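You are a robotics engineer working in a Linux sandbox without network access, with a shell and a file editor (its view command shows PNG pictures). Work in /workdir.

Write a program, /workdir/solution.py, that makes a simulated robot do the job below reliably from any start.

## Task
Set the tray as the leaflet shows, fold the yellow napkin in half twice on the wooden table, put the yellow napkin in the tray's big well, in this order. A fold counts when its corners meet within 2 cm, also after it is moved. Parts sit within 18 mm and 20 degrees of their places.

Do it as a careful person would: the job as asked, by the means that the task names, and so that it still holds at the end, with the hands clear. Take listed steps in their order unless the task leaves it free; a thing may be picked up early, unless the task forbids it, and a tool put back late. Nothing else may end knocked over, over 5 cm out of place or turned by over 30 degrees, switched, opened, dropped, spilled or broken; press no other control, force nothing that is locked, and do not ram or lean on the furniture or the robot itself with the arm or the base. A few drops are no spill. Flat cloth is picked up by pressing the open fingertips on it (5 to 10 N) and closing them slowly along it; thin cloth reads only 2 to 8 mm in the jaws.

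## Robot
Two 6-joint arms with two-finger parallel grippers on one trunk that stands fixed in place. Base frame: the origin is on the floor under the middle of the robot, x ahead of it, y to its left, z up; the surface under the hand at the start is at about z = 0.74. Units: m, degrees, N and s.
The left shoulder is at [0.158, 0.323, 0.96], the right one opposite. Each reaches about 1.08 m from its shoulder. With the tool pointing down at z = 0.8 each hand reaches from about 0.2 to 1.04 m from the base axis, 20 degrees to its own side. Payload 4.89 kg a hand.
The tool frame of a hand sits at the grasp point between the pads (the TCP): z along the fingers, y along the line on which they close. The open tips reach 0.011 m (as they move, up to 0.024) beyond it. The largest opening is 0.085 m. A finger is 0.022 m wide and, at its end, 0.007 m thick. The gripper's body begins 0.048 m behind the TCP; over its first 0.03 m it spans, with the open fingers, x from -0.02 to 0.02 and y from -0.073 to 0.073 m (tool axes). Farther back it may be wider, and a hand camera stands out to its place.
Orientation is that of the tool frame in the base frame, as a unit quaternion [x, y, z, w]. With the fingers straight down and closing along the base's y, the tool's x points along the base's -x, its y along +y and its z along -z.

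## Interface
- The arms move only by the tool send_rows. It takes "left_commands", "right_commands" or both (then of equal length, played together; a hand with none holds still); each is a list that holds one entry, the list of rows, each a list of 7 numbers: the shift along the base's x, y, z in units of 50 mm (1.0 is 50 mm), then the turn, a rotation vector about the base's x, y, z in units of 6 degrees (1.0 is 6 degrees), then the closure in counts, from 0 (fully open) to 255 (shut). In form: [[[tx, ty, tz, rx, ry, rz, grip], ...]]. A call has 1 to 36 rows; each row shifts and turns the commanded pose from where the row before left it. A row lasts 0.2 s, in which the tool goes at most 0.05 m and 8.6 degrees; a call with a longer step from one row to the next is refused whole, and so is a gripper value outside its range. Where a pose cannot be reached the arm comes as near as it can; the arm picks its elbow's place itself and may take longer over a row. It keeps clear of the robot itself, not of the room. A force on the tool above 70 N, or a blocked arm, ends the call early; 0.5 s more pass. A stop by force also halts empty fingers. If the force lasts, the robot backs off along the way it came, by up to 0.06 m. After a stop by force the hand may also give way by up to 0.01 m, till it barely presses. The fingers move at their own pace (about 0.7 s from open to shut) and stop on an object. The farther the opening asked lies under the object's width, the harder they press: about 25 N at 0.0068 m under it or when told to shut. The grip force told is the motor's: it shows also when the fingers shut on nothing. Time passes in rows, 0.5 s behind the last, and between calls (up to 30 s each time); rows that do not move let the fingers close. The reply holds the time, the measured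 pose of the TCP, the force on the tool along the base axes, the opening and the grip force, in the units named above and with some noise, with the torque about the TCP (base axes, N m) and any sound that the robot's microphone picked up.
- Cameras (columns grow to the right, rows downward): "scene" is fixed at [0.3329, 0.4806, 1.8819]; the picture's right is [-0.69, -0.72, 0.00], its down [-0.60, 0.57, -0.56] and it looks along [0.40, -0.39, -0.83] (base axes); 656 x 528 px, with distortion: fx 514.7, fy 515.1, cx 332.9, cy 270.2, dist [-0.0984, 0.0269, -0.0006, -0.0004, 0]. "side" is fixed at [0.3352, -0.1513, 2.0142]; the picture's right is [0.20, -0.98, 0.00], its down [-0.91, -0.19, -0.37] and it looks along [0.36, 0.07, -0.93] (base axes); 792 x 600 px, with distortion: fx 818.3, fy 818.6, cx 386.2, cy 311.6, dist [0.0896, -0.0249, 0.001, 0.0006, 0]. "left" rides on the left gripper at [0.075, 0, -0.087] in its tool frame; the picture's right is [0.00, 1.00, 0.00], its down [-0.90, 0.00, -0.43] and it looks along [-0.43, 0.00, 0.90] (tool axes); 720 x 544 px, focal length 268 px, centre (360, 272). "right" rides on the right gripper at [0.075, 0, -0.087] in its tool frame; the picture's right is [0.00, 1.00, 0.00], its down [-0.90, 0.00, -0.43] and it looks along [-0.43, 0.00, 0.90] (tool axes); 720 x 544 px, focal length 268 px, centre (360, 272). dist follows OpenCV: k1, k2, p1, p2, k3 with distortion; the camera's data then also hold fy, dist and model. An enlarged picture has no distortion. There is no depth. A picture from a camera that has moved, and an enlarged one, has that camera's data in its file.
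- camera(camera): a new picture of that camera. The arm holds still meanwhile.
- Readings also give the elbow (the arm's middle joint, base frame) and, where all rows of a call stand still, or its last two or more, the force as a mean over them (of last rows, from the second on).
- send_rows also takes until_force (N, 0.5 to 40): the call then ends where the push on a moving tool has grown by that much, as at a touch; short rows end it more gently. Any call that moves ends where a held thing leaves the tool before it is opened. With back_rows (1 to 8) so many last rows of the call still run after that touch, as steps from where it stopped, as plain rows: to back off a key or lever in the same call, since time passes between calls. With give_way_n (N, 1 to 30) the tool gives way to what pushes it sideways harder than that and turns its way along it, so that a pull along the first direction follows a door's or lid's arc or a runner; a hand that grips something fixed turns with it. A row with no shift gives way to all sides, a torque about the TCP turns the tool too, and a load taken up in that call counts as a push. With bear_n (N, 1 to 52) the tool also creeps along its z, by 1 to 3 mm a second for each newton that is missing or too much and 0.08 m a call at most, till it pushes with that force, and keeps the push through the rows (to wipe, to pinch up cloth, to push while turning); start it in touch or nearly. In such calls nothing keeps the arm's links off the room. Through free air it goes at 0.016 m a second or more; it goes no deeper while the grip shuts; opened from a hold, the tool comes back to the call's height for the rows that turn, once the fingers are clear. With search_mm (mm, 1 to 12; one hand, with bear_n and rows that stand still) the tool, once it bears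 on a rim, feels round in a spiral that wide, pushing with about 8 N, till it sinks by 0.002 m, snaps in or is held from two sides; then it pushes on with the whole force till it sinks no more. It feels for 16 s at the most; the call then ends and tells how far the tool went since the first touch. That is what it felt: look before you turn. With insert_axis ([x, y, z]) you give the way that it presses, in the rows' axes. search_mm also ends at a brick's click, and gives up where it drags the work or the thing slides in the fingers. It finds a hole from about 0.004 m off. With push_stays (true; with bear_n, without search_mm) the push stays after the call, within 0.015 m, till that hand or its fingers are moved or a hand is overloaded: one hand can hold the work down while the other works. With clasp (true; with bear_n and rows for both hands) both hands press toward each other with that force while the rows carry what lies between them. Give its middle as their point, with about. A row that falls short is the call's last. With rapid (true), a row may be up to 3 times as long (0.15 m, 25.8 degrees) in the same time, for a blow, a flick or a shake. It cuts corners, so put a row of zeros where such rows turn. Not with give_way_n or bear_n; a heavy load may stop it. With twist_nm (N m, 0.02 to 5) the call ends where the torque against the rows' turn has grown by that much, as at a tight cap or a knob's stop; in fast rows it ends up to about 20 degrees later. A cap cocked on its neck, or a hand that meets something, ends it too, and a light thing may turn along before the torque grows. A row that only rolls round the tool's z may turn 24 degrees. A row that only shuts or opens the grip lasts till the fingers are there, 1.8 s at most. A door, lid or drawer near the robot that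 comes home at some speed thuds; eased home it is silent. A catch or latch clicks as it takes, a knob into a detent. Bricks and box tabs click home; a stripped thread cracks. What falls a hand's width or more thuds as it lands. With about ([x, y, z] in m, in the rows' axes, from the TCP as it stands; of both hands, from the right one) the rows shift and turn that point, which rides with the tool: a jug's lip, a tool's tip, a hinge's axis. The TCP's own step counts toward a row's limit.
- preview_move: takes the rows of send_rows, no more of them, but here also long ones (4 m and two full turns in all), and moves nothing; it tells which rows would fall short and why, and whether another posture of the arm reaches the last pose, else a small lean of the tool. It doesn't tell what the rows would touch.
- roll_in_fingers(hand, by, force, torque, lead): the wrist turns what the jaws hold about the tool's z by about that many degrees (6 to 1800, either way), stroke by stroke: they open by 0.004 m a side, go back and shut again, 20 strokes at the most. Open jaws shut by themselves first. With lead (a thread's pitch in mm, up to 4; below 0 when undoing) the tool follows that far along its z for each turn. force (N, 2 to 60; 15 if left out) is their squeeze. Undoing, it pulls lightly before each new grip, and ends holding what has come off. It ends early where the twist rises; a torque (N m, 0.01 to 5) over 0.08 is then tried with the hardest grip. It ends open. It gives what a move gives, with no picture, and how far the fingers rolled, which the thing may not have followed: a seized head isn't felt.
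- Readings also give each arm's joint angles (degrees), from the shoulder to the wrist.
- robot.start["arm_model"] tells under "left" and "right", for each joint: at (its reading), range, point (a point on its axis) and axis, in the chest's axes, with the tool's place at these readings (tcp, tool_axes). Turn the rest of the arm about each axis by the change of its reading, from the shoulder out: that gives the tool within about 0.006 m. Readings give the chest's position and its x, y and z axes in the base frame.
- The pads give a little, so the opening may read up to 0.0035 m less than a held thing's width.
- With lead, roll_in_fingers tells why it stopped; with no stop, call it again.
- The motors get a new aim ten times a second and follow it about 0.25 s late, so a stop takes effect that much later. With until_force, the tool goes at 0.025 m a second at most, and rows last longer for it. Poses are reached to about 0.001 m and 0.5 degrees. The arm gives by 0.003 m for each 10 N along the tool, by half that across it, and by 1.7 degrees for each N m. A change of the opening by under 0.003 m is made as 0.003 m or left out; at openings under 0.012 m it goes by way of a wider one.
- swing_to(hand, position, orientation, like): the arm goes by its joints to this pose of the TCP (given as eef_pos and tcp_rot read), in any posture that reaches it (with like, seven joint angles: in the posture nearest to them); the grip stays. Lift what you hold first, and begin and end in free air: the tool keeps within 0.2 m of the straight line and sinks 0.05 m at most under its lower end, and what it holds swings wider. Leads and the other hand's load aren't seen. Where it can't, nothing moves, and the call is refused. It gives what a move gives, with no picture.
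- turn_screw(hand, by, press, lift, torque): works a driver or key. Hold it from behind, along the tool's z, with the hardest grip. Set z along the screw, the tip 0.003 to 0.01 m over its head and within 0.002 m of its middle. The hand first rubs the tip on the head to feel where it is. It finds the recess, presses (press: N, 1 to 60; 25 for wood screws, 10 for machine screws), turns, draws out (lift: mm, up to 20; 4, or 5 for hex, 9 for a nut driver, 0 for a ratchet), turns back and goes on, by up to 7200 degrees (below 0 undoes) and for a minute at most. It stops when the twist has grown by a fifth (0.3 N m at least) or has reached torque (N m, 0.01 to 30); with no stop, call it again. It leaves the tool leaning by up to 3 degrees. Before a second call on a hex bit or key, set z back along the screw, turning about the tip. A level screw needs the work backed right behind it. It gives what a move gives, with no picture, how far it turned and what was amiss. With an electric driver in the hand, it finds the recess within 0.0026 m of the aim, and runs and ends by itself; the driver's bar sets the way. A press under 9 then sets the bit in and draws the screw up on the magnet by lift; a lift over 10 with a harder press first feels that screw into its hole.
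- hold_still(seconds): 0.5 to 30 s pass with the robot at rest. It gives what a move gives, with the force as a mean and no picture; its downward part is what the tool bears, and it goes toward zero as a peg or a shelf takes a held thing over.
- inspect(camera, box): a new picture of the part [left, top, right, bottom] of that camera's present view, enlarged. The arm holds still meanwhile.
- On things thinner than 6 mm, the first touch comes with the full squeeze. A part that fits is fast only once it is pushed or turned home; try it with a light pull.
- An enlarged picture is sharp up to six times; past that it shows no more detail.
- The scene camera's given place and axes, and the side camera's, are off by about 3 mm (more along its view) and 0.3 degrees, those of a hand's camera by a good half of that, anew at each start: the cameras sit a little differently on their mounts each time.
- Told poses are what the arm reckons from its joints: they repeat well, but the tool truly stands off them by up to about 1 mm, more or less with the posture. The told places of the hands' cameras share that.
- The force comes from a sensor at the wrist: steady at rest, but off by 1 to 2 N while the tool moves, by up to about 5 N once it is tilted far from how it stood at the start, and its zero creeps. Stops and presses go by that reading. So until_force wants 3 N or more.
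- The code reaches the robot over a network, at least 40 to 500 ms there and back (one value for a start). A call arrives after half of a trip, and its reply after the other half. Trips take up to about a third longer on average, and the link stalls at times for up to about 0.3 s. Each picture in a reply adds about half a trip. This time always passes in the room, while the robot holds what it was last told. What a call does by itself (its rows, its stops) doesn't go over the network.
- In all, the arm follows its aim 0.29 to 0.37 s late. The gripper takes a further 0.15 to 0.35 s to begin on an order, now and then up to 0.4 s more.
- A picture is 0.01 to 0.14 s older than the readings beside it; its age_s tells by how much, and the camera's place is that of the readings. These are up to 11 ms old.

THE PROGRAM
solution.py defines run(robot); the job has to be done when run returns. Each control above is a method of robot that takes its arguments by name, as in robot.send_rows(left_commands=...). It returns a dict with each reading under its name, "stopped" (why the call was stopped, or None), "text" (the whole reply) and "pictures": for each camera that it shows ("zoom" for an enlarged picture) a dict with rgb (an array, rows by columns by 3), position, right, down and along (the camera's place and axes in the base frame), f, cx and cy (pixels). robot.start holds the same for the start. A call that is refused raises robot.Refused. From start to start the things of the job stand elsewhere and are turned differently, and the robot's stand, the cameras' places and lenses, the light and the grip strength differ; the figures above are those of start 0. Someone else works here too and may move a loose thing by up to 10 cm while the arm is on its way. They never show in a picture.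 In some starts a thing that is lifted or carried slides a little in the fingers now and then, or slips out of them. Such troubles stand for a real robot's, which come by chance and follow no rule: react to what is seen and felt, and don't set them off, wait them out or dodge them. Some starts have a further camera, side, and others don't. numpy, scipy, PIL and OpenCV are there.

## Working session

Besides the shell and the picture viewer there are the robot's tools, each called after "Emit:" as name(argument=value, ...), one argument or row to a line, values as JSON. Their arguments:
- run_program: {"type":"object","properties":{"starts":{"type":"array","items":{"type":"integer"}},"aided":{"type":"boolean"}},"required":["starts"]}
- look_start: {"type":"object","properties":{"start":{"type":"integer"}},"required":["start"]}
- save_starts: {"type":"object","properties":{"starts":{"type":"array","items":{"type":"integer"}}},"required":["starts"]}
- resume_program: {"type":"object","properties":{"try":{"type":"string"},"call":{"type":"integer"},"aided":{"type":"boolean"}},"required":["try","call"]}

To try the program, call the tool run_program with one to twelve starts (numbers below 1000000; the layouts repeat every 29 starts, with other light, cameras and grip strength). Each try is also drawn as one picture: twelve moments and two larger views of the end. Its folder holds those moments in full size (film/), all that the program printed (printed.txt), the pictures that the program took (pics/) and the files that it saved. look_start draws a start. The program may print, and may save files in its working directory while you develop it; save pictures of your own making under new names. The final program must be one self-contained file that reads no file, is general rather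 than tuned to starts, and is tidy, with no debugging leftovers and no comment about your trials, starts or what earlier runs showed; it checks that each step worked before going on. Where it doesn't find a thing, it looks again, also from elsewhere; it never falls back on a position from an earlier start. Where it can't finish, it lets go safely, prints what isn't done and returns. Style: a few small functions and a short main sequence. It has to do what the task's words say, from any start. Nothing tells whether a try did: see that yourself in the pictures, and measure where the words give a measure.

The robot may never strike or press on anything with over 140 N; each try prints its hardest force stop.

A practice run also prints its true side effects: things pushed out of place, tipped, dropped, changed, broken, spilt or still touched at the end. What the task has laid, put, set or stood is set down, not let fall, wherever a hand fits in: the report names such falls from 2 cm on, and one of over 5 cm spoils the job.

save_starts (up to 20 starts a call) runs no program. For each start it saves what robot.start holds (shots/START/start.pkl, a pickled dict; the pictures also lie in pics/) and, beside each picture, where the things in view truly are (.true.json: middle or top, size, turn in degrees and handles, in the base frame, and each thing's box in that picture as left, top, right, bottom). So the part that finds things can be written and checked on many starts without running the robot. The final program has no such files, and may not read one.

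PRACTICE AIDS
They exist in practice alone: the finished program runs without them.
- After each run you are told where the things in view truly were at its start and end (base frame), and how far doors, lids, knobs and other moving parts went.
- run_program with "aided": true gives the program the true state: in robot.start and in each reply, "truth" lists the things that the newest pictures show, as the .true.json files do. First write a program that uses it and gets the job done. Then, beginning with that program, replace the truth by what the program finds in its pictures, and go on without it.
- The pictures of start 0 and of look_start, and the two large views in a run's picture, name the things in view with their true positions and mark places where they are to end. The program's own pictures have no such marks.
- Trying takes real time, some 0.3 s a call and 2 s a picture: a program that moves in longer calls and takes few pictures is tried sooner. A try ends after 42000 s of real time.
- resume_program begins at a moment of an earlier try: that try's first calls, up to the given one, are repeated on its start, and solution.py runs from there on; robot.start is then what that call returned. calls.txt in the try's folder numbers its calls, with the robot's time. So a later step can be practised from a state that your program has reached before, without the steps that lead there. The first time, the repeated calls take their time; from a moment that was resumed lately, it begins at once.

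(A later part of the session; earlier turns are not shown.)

View /workdir/pics/b.png

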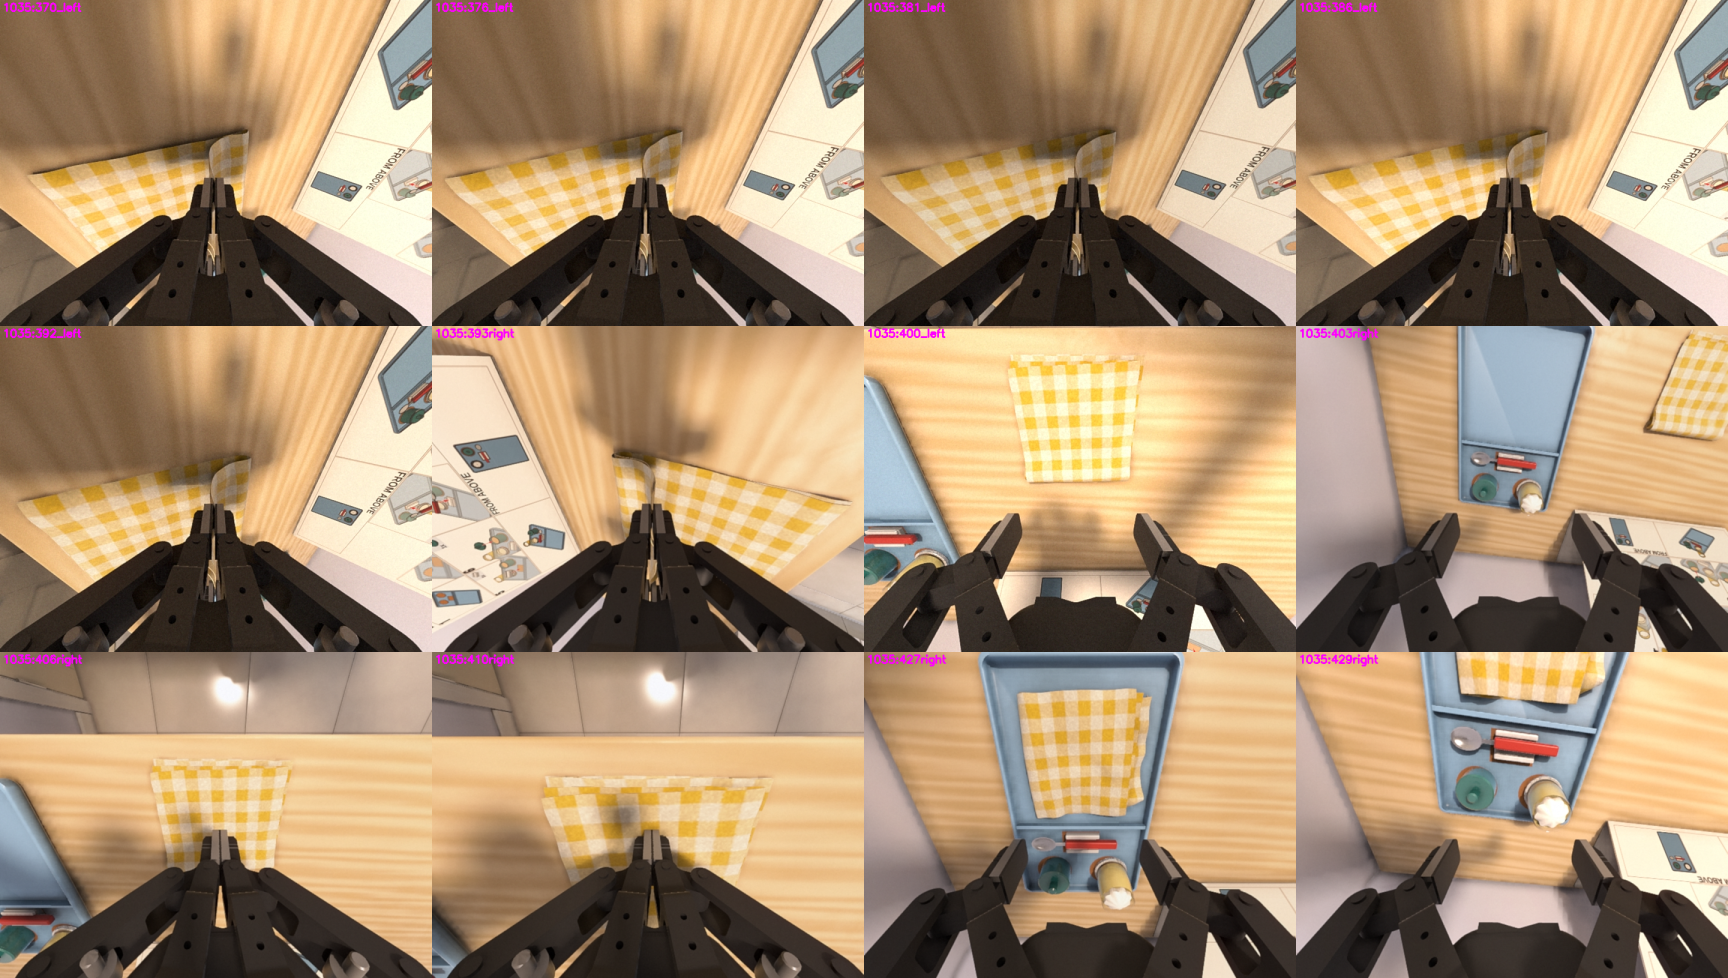

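View /workdir/pics/a.png

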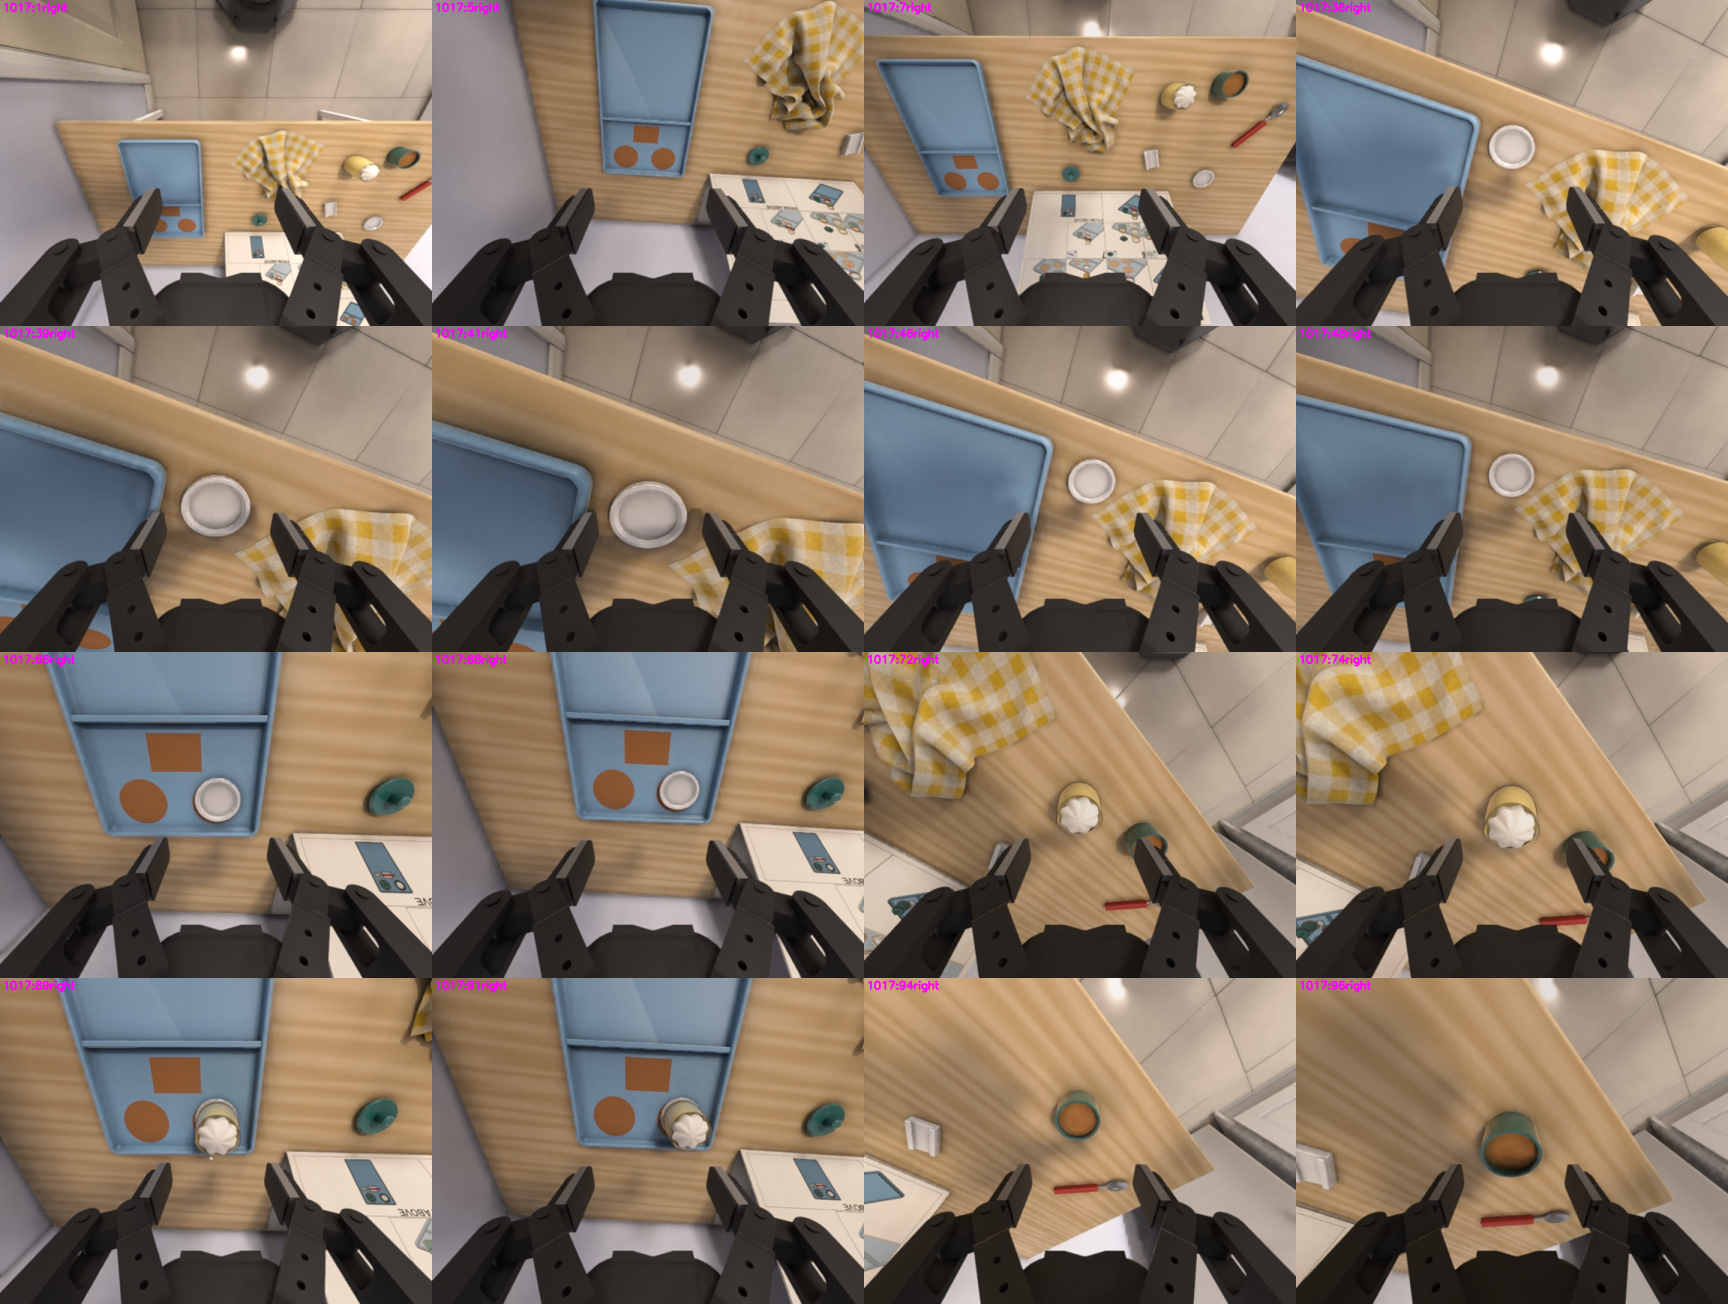

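```bash
cd /workdir && sed -n 480,945p solution.py
```

```text
                        np.maximum(centres[:, None, 2] - discs[:, 3], 0))
        return (np.minimum(gaps.min(1), self.from_leaflet(centres)) - radii).min()

    def travel(self, hand, goal, opening=None, speed=0.2):
        """Takes a hand to a pose over the things on the table and in front of the leaflet."""
        arms, start = self.arms, self.arms.pose(hand)
        height = max(min(start[2], goal[2]), TABLE_Z + 0.125)
        way = [shifted(pose, max(0.0, height - pose[2])) for pose in (start, goal)]
        if self.leaflet is not None and norm(start[:2] - goal[:2]) > 0.15:
            front = to_frame(self.table, from_frame(self.leaflet, [[0, 0.21], [0, -0.21]]))[:, 0].min() - 0.05
            way[1:1] = [shifted(pose, 0, -max(0.0, to_frame(self.table, pose)[0] - front) * unit(self.table[2])) for pose in way]
        way = [pose for pose, after in zip(way, [*way[1:], goal]) if norm(pose - after) > 0.002] + [goal]
        arms.go({hand: way}, speed, opening)

    def make_way(self, hand):
        """Parks the other hand: the left one near its shoulder, the right one over the tray."""
        other = HANDS[hand == "left"]
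        if other == "left":
            park = np.array([*(self.arms.base["left"] + [0.4, 0.05, 0.08]), 0, 0, 0])
        else:
            park = np.array([*from_frame(self.tray, [-0.15, -0.02]), TABLE_Z + 0.3, self.tray[2], 0, 0])
        if norm(self.arms.pose(other)[:3] - park[:3]) > 0.02:
            self.travel(other, park, OPEN)

    def let_go(self):
        """Sets down on the table whatever the hands still hold, opens them and lifts them clear."""
        arms, ways = self.arms, {}
        shut = [hand for hand in HANDS if arms.opening[hand] == 0]
        if shut:
            arms.jaws(shut, 0.0)
        holding = [hand for hand in shut if arms.width(hand) > 0.0007]
        for hand in holding:
            pose = arms.pose(hand)
            if pose[2] > TABLE_Z + 0.05:
                pose = shifted(pose, 0, max(0.0, 0.1 - to_frame(self.table, pose)[0]) * unit(self.table[2]))
                ways[hand] = [pose, shifted(pose, TABLE_Z + 0.01 - pose[2])]
        if ways:
            arms.move(ways, 0.025, until_force=5)
        for hand in holding:
            arms.jaws([hand], min(OPEN, arms.width(hand) + 0.025))
        for hand in HANDS:
            pose = arms.pose(hand)
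            if pose[2] < TABLE_Z + HOVER:
                back = pose + [*(-0.04 * rotation(pose).apply([0, 0, 1])), 0, 0, 0]
                arms.move({hand: [back, np.array([*back[:2], TABLE_Z + 0.15, back[3], 0, 0])]}, 0.1)

    def nearer_hand(self, xy):
        return min(HANDS, key=lambda hand: norm(xy - self.arms.base[hand][:2]))

    def look(self, xy, height, hand=None, yaw=None):
        """A view of xy, from the nearer hand unless one is named."""
        hand = hand or self.nearer_hand(xy)
        self.make_way(hand)
        self.travel(hand, self.arms.view_pose(hand, xy, height, yaw), OPEN)
        return self.arms.view(hand)

    def find_tray(self):
        """Finds the tray, and which way round it stands."""
        for camera in ("right", "scene", "left", "right", "scene"):
            place, score = TRAY.find([self.arms.view(camera)], grid(self.arms.base["right"] + [0.5, 0, 0], 0.7, 0.015), FLOOR_Z)
            if score < TRAY.good:
                continue
            view = self.look(place[:2], 0.4, "right")
            place, score = TRAY.find([view], grid(place, 0.15, 0.01), FLOOR_Z)
            if score > 0.8:
                matches = [MATS.refine([view], place + [0, 0, half], FLOOR_Z)[1] for half in (0, 180)]
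                if max(matches) > MATS.good:
                    self.tray = place + [0, 0, 180 * np.argmax(matches)]
                    return view
        raise Trouble("the tray was not found")

    def survey(self):
        """Finds the tray, the table and its colour, the leaflet, the napkin and the parts."""
        views = [self.find_tray()]
        for aim, hand in (((-0.09, 0.33), None), ((-0.04, 0.66), "left"), ((-0.15, 0.15), None), ((0.05, 0.45), None)):
            views.append(self.look(from_frame(self.tray, aim), 0.42, hand, self.tray[2]))
            if len(views) < 3:
                continue
            yaws = self.tray[2] + np.arange(-20, 21, 4)
            table, sure = TABLE.find(views, from_frame(self.tray, grid(np.array([-0.25, 0.3]), 0.21, 0.015)), yaws=yaws[3:-3])
            leaflet, surer = LEAFLET.find(views, from_frame(self.tray, grid(np.array([0.2, 0.35]), 0.3, 0.015)), yaws=yaws)
            if sure > TABLE.good and surer > LEAFLET.good:
                self.table, self.leaflet = table, leaflet
                self.arms.woods.update(right=views[0].wood, left=views[2].wood)
                self.spot_heap(views[1])
                for name in PARTS:
                    self.spot(name, views, self.spots(0.005))
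                return
        raise Trouble("the table or the leaflet was not found")

    def spot_heap(self, view):
        """Notes where the crumpled napkin lies."""
        points = self.spots(0.004)
        points = points[view.at("checks", lifted(points, TABLE_Z + 0.005)) > 0.5]
        points = points[self.from_leaflet(lifted(points, TABLE_Z)) > 0]
        self.napkin = np.median(points, 0) if len(points) else from_frame(self.table, [0.15, 0])
        if len(points):
            points = points[norm(points - self.napkin) < 0.18]
            self.heap = np.unique(np.round(points / 0.015), axis=0) * 0.015

    def spot(self, name, views, points, toppled=False):
        """Notes at which of these points the views show a part, and how it lies; tells whether they do."""
        matches, points = [], points[self.from_leaflet(lifted(points, TABLE_Z)) > 0]
        levels = self.ground(points, name)
        for view, foot in product(views, np.unique(levels)):
            clear = levels == foot
            for other in LOOKALIKES.get(name, set()) & set(self.places):
                clear &= norm(points - view.cast(self.places[other][:2], 0.8 * PARTS[other].height)) > 0.03
            for part in [PARTS[name], *TOPPLED.get(name, [])] if toppled else [self.parts[name]]:
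                place, score = part.shape.find([view], points[clear], foot)
                if score > part.shape.good:
                    worth = score + 0.03 * len(part.shape.marks) - norm(place[:2] - view.place[:2])
                    matches.append((worth, part, place))
        if matches:
            _, self.parts[name], self.places[name] = max(matches, key=lambda match: match[0])
            self.feet[name] = float(self.ground(self.places[name][:2], name))
        return bool(matches)

    def seek(self, name, last=None):
        """Looks for a part round its last place and then all over the table; a second, closer look has to confirm it."""
        self.set_down.discard(name)
        aims = [] if last is None else [last[:2]]
        aims += [from_frame(self.table, aim) for aim in ((0.15, 0.3), (0.4, 0.4), (0.2, 0), (0.12, 0.5), (0.25, -0.3), (0.3, 0.2))]
        for aim in aims:
            self.places.pop(name, None)
            if self.spot(name, [self.look(aim, 0.36)], self.spots(0.005), True):
                place = self.places.pop(name)
                if self.spot(name, [self.look(place[:2], 0.24)], grid(place, 0.024, 0.003), True):
                    return
        raise Trouble(f"the {name} was not found")


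# ---------------------------------------------------------------- setting the tray

@dataclass
class Grip:
    """How a hand holds a part: its yaw against the part's, and its lean ahead and aside."""
    name: str
    part: Part
    hand: str
    turn: float
    pitch: float
    roll: float = 0.0

    def pose(self, place, foot):
        yaw = place[2] + self.turn
        return tip_pose(from_frame(place, [self.part.ahead, 0]), foot + self.part.tips, yaw,
                        self.pitch * unit(yaw) + self.roll * unit(yaw + 90), self.part.width)

    def resembles(self, other):
        return (self.name, self.hand) == (other.name, other.hand) and abs(wrap(self.turn - other.turn, 180)) < 35

    def holds(self, arms):
        return abs(arms.width(self.hand) - self.part.width) < 0.005


def toppled(room, name):
    return room.parts[name] is not PARTS[name]


def aim_for(room, name):
    """The place and foot height that the leaflet gives a part; a toppled one first goes into the empty well."""
    if toppled(room, name):
        return moved(room.tray, WELL, 0.04, 100 - room.parts[name].turns[0]), FLOOR_Z
    support, (ahead, left, turn), rise = SETTING[name]
    origin = room.tray if support == "tray" else np.array([*room.places[support][:2], room.tray[2]])
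    return moved(origin, ahead, left, turn), FLOOR_Z + rise


def strain(room, grip, place, foot, discs):
    """How awkward this grip is at this place; infinite where the hand cannot get there."""
    pose = grip.pose(place, foot)
    wrist = pose[:3] - 0.242 * rotation(pose).apply([0, 0, 1])
    if not room.arms.reaches(grip.hand, shifted(pose, 0.025)) or to_frame(room.tray, wrist)[1] < -0.09:
        return np.inf
    opening = grip.part.opening
    gap = room.clearance(pose, opening, discs)
    cloth = room.from_heap(from_frame(pose[[0, 1, 3]], [[0, opening / 2], [0, -opening / 2]])).min()
    twist = abs(wrap(pose[3] - room.arms.outward(grip.hand, pose)))
    tight = np.inf if gap < -0.006 else 2500 * max(0.0, 0.012 - gap) + 30 * ramp(cloth, 0.02, 0.0)
    return grip.pitch + 4 * abs(grip.roll) + 0.05 * twist + tight


def meets_rim(room, grip, place, foot):
    """Whether an open fingertip would come down on a rim of the tray."""
    tips = list(product((-0.009, 0, 0.009), np.array([-1, 1]) * (grip.part.opening / 2 + 0.003)))
    frame = moved(place, grip.part.ahead, 0, grip.turn)
    return foot + grip.part.tips < RIM_Z and room.from_rims(from_frame(frame, tips)).min() < 0.005


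def grips(room, name, hand, place, foot, leans):
    """The hand's possible grips of a part with their strains, the easiest first."""
    discs = room.discs(but=name)
    options = [Grip(name, room.parts[name], hand, turn, *lean) for turn, lean in product(room.parts[name].turns, leans)]
    options = [grip for grip in options if not meets_rim(room, grip, place, foot)]
    strains = [strain(room, grip, place, foot, discs) + 20 * sum(map(grip.resembles, room.misses)) for grip in options]
    return [(strains[k], options[k]) for k in np.argsort(strains) if strains[k] < np.inf]


def easiest_way(room, grip, aim, foot):
    """Of the aim's turns that look alike, the one at which the grip is easiest, with its strain."""
    discs = room.discs(but=grip.name)
    discs = discs[norm(discs[:, :2] - aim[:2]) > 0.02] if foot > TABLE_Z else discs
    aims = [aim + [0, 0, turn] for turn in range(0, 360, grip.part.shape.period or 15)]
    return min(((strain(room, grip, place, foot, discs), place) for place in aims), key=lambda way: way[0])


def direct_plan(room, name, place, foot):
    """The right hand's easiest way to take a part from this place to the tray: strain, grip and aim."""
    aim, aim_foot = aim_for(room, name)
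    plans = [(np.inf, None, None)]
    for pitch in (0, 10, 20):
        for cost, grip in grips(room, name, "right", place, foot, [(pitch, 0)])[:2]:
            more, turned = easiest_way(room, grip, aim, aim_foot)
            plans.append((cost + more, grip, turned))
    return min(plans, key=lambda plan: plan[0])


def relay_plan(room, name):
    """A grip and a free spot of the table, for a part that cannot go to the tray in one move."""
    leans = list(product((0, 10, 20, 26, 32), (0, 4, -4) if name in ("saucer", "rest") else (0, 8, -8, 16, -16)))
    options = [option for hand in HANDS for option in grips(room, name, hand, room.places[name], room.feet[name], leans)[:2]]
    spots = room.spots(0.02, 0.05)
    spots = spots[room.ground(spots) == TABLE_Z]
    free = room.free_round(spots) - (0.06 if name == "spoon" else 0.03)
    for _, grip in sorted(options, key=lambda option: option[0]):
        far = np.max([norm(spots - room.arms.base[hand][:2]) for hand in (grip.hand, "right")], 0)
        plans = []
        for k in [k for k in np.argsort(np.maximum(far, 0.88) - np.minimum(free, 0.05)) if free[k] > 0.008][:12]:
            for turn in (0, 180) if grip.part.shape.period else (0,):
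                spot = np.array([*spots[k], room.arms.outward("right", spots[k]) + grip.part.turns[0] + turn])
                cost, spot = easiest_way(room, grip, spot, TABLE_Z)
                if cost < np.inf and (name != "spoon" or room.free_round(from_frame(spot, [[0.085, 0]]))[0] > 0.025):
                    plans.append((cost + direct_plan(room, name, spot, TABLE_Z)[0], tuple(spot)))
            if plans and min(plans)[0] < 60:
                break
        if plans and min(plans)[0] < np.inf:
            return grip, np.array(min(plans)[1])
    return None, None


def freer_place(room, name):
    """The shift that slides a part away from what hems it in, and nearer to the robot if it lies far out."""
    body, shifts = room.discs_of(name), grid(np.zeros(2), 0.09, 0.015)
    shifts = shifts[(norm(shifts) > 0.025) & (norm(shifts) < 0.1)]
    points = body[:, :2] + np.linspace(0, 1, 7)[1:, None, None, None] * shifts[:, None]
    gaps = (room.free_round(points.reshape(-1, 2), but=name).reshape(points.shape[:3]) - body[:, 2]).min(2)
    far = np.min([norm(room.places[name][:2] + shifts - base[:2]) for base in room.arms.base.values()], 0)
    return shifts[np.argmax(3 * np.minimum(gaps.min(0), 0.004) + np.minimum(gaps[-1], 0.03) - np.maximum(far, 0.88) - 0.1 * norm(shifts))]


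def slide_free(room, name):
    """Presses a fingertip on a low part that no grip can take, and slides it to where one can."""
    arms, place, discs, shift, ways = room.arms, room.places[name], room.discs(but=name), freer_place(room, name), []
    spot = from_frame(place, [room.parts[name].ahead, 0]) + 0.005 * unit(bearing(shift))
    for hand, lean, yaw in product(HANDS, (0, 20, 30, 38, 46), range(0, 360, 30)):
        out = arms.outward(hand, place)
        pose = tip_pose(spot, room.feet[name] + room.parts[name].height, out + yaw, lean * unit(out), 0.0)
        if arms.reaches(hand, shifted(pose, 0.01)) and hand_balls(pose, 0.0)[0][4, 2] > TABLE_Z + 0.05:
            gap = min(room.clearance(shifted(pose, 0, share * shift), 0.0, discs) for share in np.linspace(0, 1, 4))
            rim = room.from_rims(from_frame(np.array([*spot, pose[3]]), list(product((-0.011, 0.011), (-0.007, 0.007))))).min()
            ways.append((min(gap, 0.015) + min(rim, 0.004) - 0.0001 * lean, gap, hand, pose))
    _, gap, hand, pose = max(ways, key=lambda way: way[0], default=(0, -1, 0, 0))
    if gap < -0.006 or name in ("glass", "pot"):
        raise Trouble(f"no hand can take the {name}")
    room.make_way(hand)
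    room.travel(hand, shifted(pose, HOVER), 0.0)
    arms.go({hand: [shifted(pose, 0.05), shifted(pose, 0.008)]}, 0.1)
    arms.move({hand: [shifted(pose, -0.012)]}, 0.02, until_force=4)
    arms.move({hand: [shifted(arms.pose(hand), 0, shift)]}, 0.025, bear_n=5, until_force=15)
    arms.rise([hand])
    room.misses.clear()
    room.seek(name, place[:2] + shift)


def sighted(room, view, name, place, foot):
    """The part's exact place if the view shows it at about this one, else None."""
    for shape in filter(None, (room.parts[name].shape, room.parts[name].close)):
        match, score = shape.refine([view], shape.refine([view], place, foot)[0], foot)
        if score > shape.good:
            break
    return match if score > 0.4 * shape.good else None


def find_again(room, name, view):
    """Searches for a part that is not where it was thought to be, in this view first."""
    room.set_down.discard(name)
    if not room.spot(name, [view], grid(room.places[name], 0.14, 0.004)):
        room.seek(name, room.places[name])


def relocate(room, name, view):
    """Notes where a part that was set down truly is."""
    place = sighted(room, view, name, room.places[name], room.feet[name])
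    if place is None:
        find_again(room, name, view)
    else:
        room.places[name] = place


def pick(room, grip):
    """Closes in on a part, looking again at each height; tells whether it is held."""
    arms, hand, name, part = room.arms, grip.hand, grip.name, grip.part
    planned, foot = room.places[name], room.feet[name]
    room.make_way(hand)
    room.travel(hand, shifted(grip.pose(planned, foot), HOVER), part.opening)
    for rise in (part.height - part.tips + 0.012, 0.0, None):
        view = arms.view(hand)
        place = sighted(room, view, name, room.places[name], foot)
        if place is None or norm(place[:2] - room.places[name][:2]) > (0.015 if rise else 0.01 + 0.15 * part.height):
            break
        if rise is None:
            arms.jaws([hand], 0.0)
            if grip.holds(arms):
                room.misses.clear()
                return True
            arms.jaws([hand], part.opening)
            break
        room.places[name] = place
        pose = shifted(grip.pose(place, foot), rise)
        arms.move({hand: [pose]}, 0.12) if rise else arms.move({hand: [pose]}, 0.025, until_force=5)
        if norm(arms.pose(hand)[:3] - pose[:3]) > 0.005:
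            break
    arms.go({hand: [shifted(arms.pose(hand), 0.02), shifted(grip.pose(planned, foot), HOVER)]}, 0.12)
    room.misses.append(grip)
    find_again(room, name, arms.view(hand))
    return False


def follow_tray(room, view):
    """Takes note if the tray, with what is on it, stands elsewhere than was thought."""
    place, score = TRAY.find([view], grid(room.tray, 0.15, 0.015), FLOOR_Z, room.tray[2] + np.arange(-30, 31, 6))
    if score > max(0.8, TRAY.score([view], room.tray[None], FLOOR_Z, TRAY.blur)[0] + 0.3):
        for name in (name for name in room.places if room.feet[name] > TABLE_Z):
            old = room.places[name]
            room.places[name] = np.array([*from_frame(place, to_frame(room.tray, old)), old[2] + place[2] - room.tray[2]])
        room.tray = place


def seat(arms, hand, pose, recessed):
    """Lowers the held part till it touches; where it lands on a rim, feels round for the recess."""
    steps = [(0, 0), (1, 0), (-1, 0), (0, 1), (0, -1), (2, 0), (-2, 0), (1, 1), (-1, -1), (1, -1), (-1, 1), (3, 0), (-3, 0), (0, 0)]
    for step in steps:
        aim = shifted(pose, 0, 0.003 * np.array(step) @ unit(pose[3] + np.array([0, 90])))
        arms.move({hand: [np.array([*arms.pose(hand)[:2], pose[2] + 0.011, *pose[3:]]), shifted(aim, 0.011)]}, 0.06)
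        arms.move({hand: [shifted(aim, -0.008)]}, 0.012, until_force=3.5)
        if not recessed or arms.pose(hand)[2] < pose[2] + 0.002:
            return


def carry(room, grip, aim, foot):
    """Takes the held part to the aim and sets it down by touch."""
    arms, hand, name = room.arms, grip.hand, grip.name
    start = arms.pose(hand)
    high = start[2] - grip.pose(room.places[name], room.feet[name])[2]
    room.set_down.discard(name)
    arms.go({hand: [shifted(start, 0.03), shifted(start, HOVER)]}, 0.12)
    room.travel(hand, shifted(grip.pose(aim, foot), HOVER), speed=0.16)
    view, pose = arms.view(hand), grip.pose(aim, foot)
    offset = arms.pose(hand) - pose
    held = sighted(room, view, name, aim + [*offset[:2], 0], foot + offset[2] - high)
    slide = 0.0 if held is None else (held[:2] - aim[:2] - offset[:2]) @ unit(pose[3])
    if foot > TABLE_Z:
        before = aim_for(room, name)[0]
        follow_tray(room, view)
        aim = aim + aim_for(room, name)[0] - before
    pose = shifted(grip.pose(aim, foot), high, -slide * unit(pose[3]))
    if arms.move({hand: [shifted(pose, 0.08), shifted(pose, 0.015)]}, 0.025, until_force=6):
        raise Trouble(f"the {name} has touched down too early")
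    seat(arms, hand, pose, foot > FLOOR_Z)
    if not grip.holds(arms):
        raise Trouble(f"the {name} has slipped out")
    room.places[name], room.feet[name] = aim, foot
    room.set_down.add(name)
    arms.jaws([hand], min(grip.part.opening, grip.part.width + 0.016))
    arms.go({hand: [shifted(arms.pose(hand), 0.04), shifted(pose, HOVER)]}, 0.15)
    relocate(room, name, arms.view(hand))


def tip_over(room, grip):
    """Lifts a toppled part, gives it a quarter turn between the fingers' line and sets it down again."""
    arms, hand, name = room.arms, grip.hand, grip.name
    start, middle = arms.pose(hand), lifted(room.places[name][:2], room.feet[name] + grip.part.height / 2)
    held, poses = rotation(start).inv().apply(middle - start[:3]), []
    for pitch in np.linspace(grip.pitch, 35, 5):
        pose = np.array([0, 0, 0, start[3], *(pitch * unit(start[3]))])
        poses.append(pose + [*(lifted(middle[:2], FLOOR_Z + 0.045) - rotation(pose).apply(held)), 0, 0, 0])
    arms.go({hand: poses}, 0.08)
    arms.move({hand: [shifted(poses[-1], -0.042)]}, 0.015, until_force=3.5)
    arms.jaws([hand], grip.part.opening, steps=4)
    arms.rise([hand])
    room.seek(name, middle)


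def in_place(room, name, tolerance):
    if name not in room.set_down or room.feet[name] == TABLE_Z or toppled(room, name):
        return False
    miss, period = room.places[name] - aim_for(room, name)[0], PARTS[name].shape.period
    return norm(miss[:2]) < tolerance and (not period or abs(wrap(miss[2], period)) < 8)


def bring(room, name):
    """Takes a part to its place on the tray, or a step nearer to it if it cannot go there in one move."""
    part, place, (aim, foot) = room.parts[name], room.places[name], aim_for(room, name)
    askew, turn = min((abs(wrap(place[2] + turn - aim[2] - part.turns[0])), turn) for turn in part.turns)
    if toppled(room, name) and norm(place[:2] - aim[:2]) < 0.02 and askew < 15:
        grip = Grip(name, part, "right", turn, -62)
        if pick(room, grip):
            tip_over(room, grip)
        return
    cost, grip, aim = direct_plan(room, name, place, room.feet[name])
    if cost > 75:
        (grip, aim), foot = relay_plan(room, name), TABLE_Z
    if grip is None or (len(room.misses) > 3 and name not in ("glass", "pot")):
        slide_free(room, name)
    elif pick(room, grip):
        carry(room, grip, aim, foot)


def look_over(room):
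    """Notes where the tray and the topmost parts on it truly are."""
    view = room.look(from_frame(room.tray, [0.08, 0]), 0.25, "right")
    follow_tray(room, view)
    for name in sorted(room.set_down - {SETTING[top][0] for top in room.places if room.feet[top] > FLOOR_Z}):
        relocate(room, name, view)


def set_part(room, name):
    """Goes on with a part till it is seen in its place, or till it has been lost and found again."""
    for _ in range(9):
        if name not in room.places:
            room.seek(name)
        try:
            bring(room, name)
        except Trouble as trouble:
            print("Trying again:", trouble)
            last = min((room.arms.pose(hand) for hand in HANDS), key=lambda pose: pose[2])
            room.let_go()
            room.seek(name, last)
            return
        if in_place(room, name, 0.009):
            return
    raise Trouble(f"the {name} could not be brought to its place")


def set_tray(room):
    """Sets, in the leaflet's order, the parts that are not in their places, and looks the tray over after each."""
    for _ in range(len(SETTING) + 8):
        if room.set_down:
            look_over(room)
        astray = [name for name in SETTING if not in_place(room, name, 0.014)]
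        if not astray:
            return
        set_part(room, astray[0])
    raise Trouble(f"the {astray[0]} would not stay in its place")


# ---------------------------------------------------------------- folding the napkin
# To take an edge flat, the hands slide it a little over the table's edge and close on its faces.

SIDE = 0.312
OVERHANG = 0.018
INSET = 0.019
SIDES = {"left": 1, "right": -1}
```

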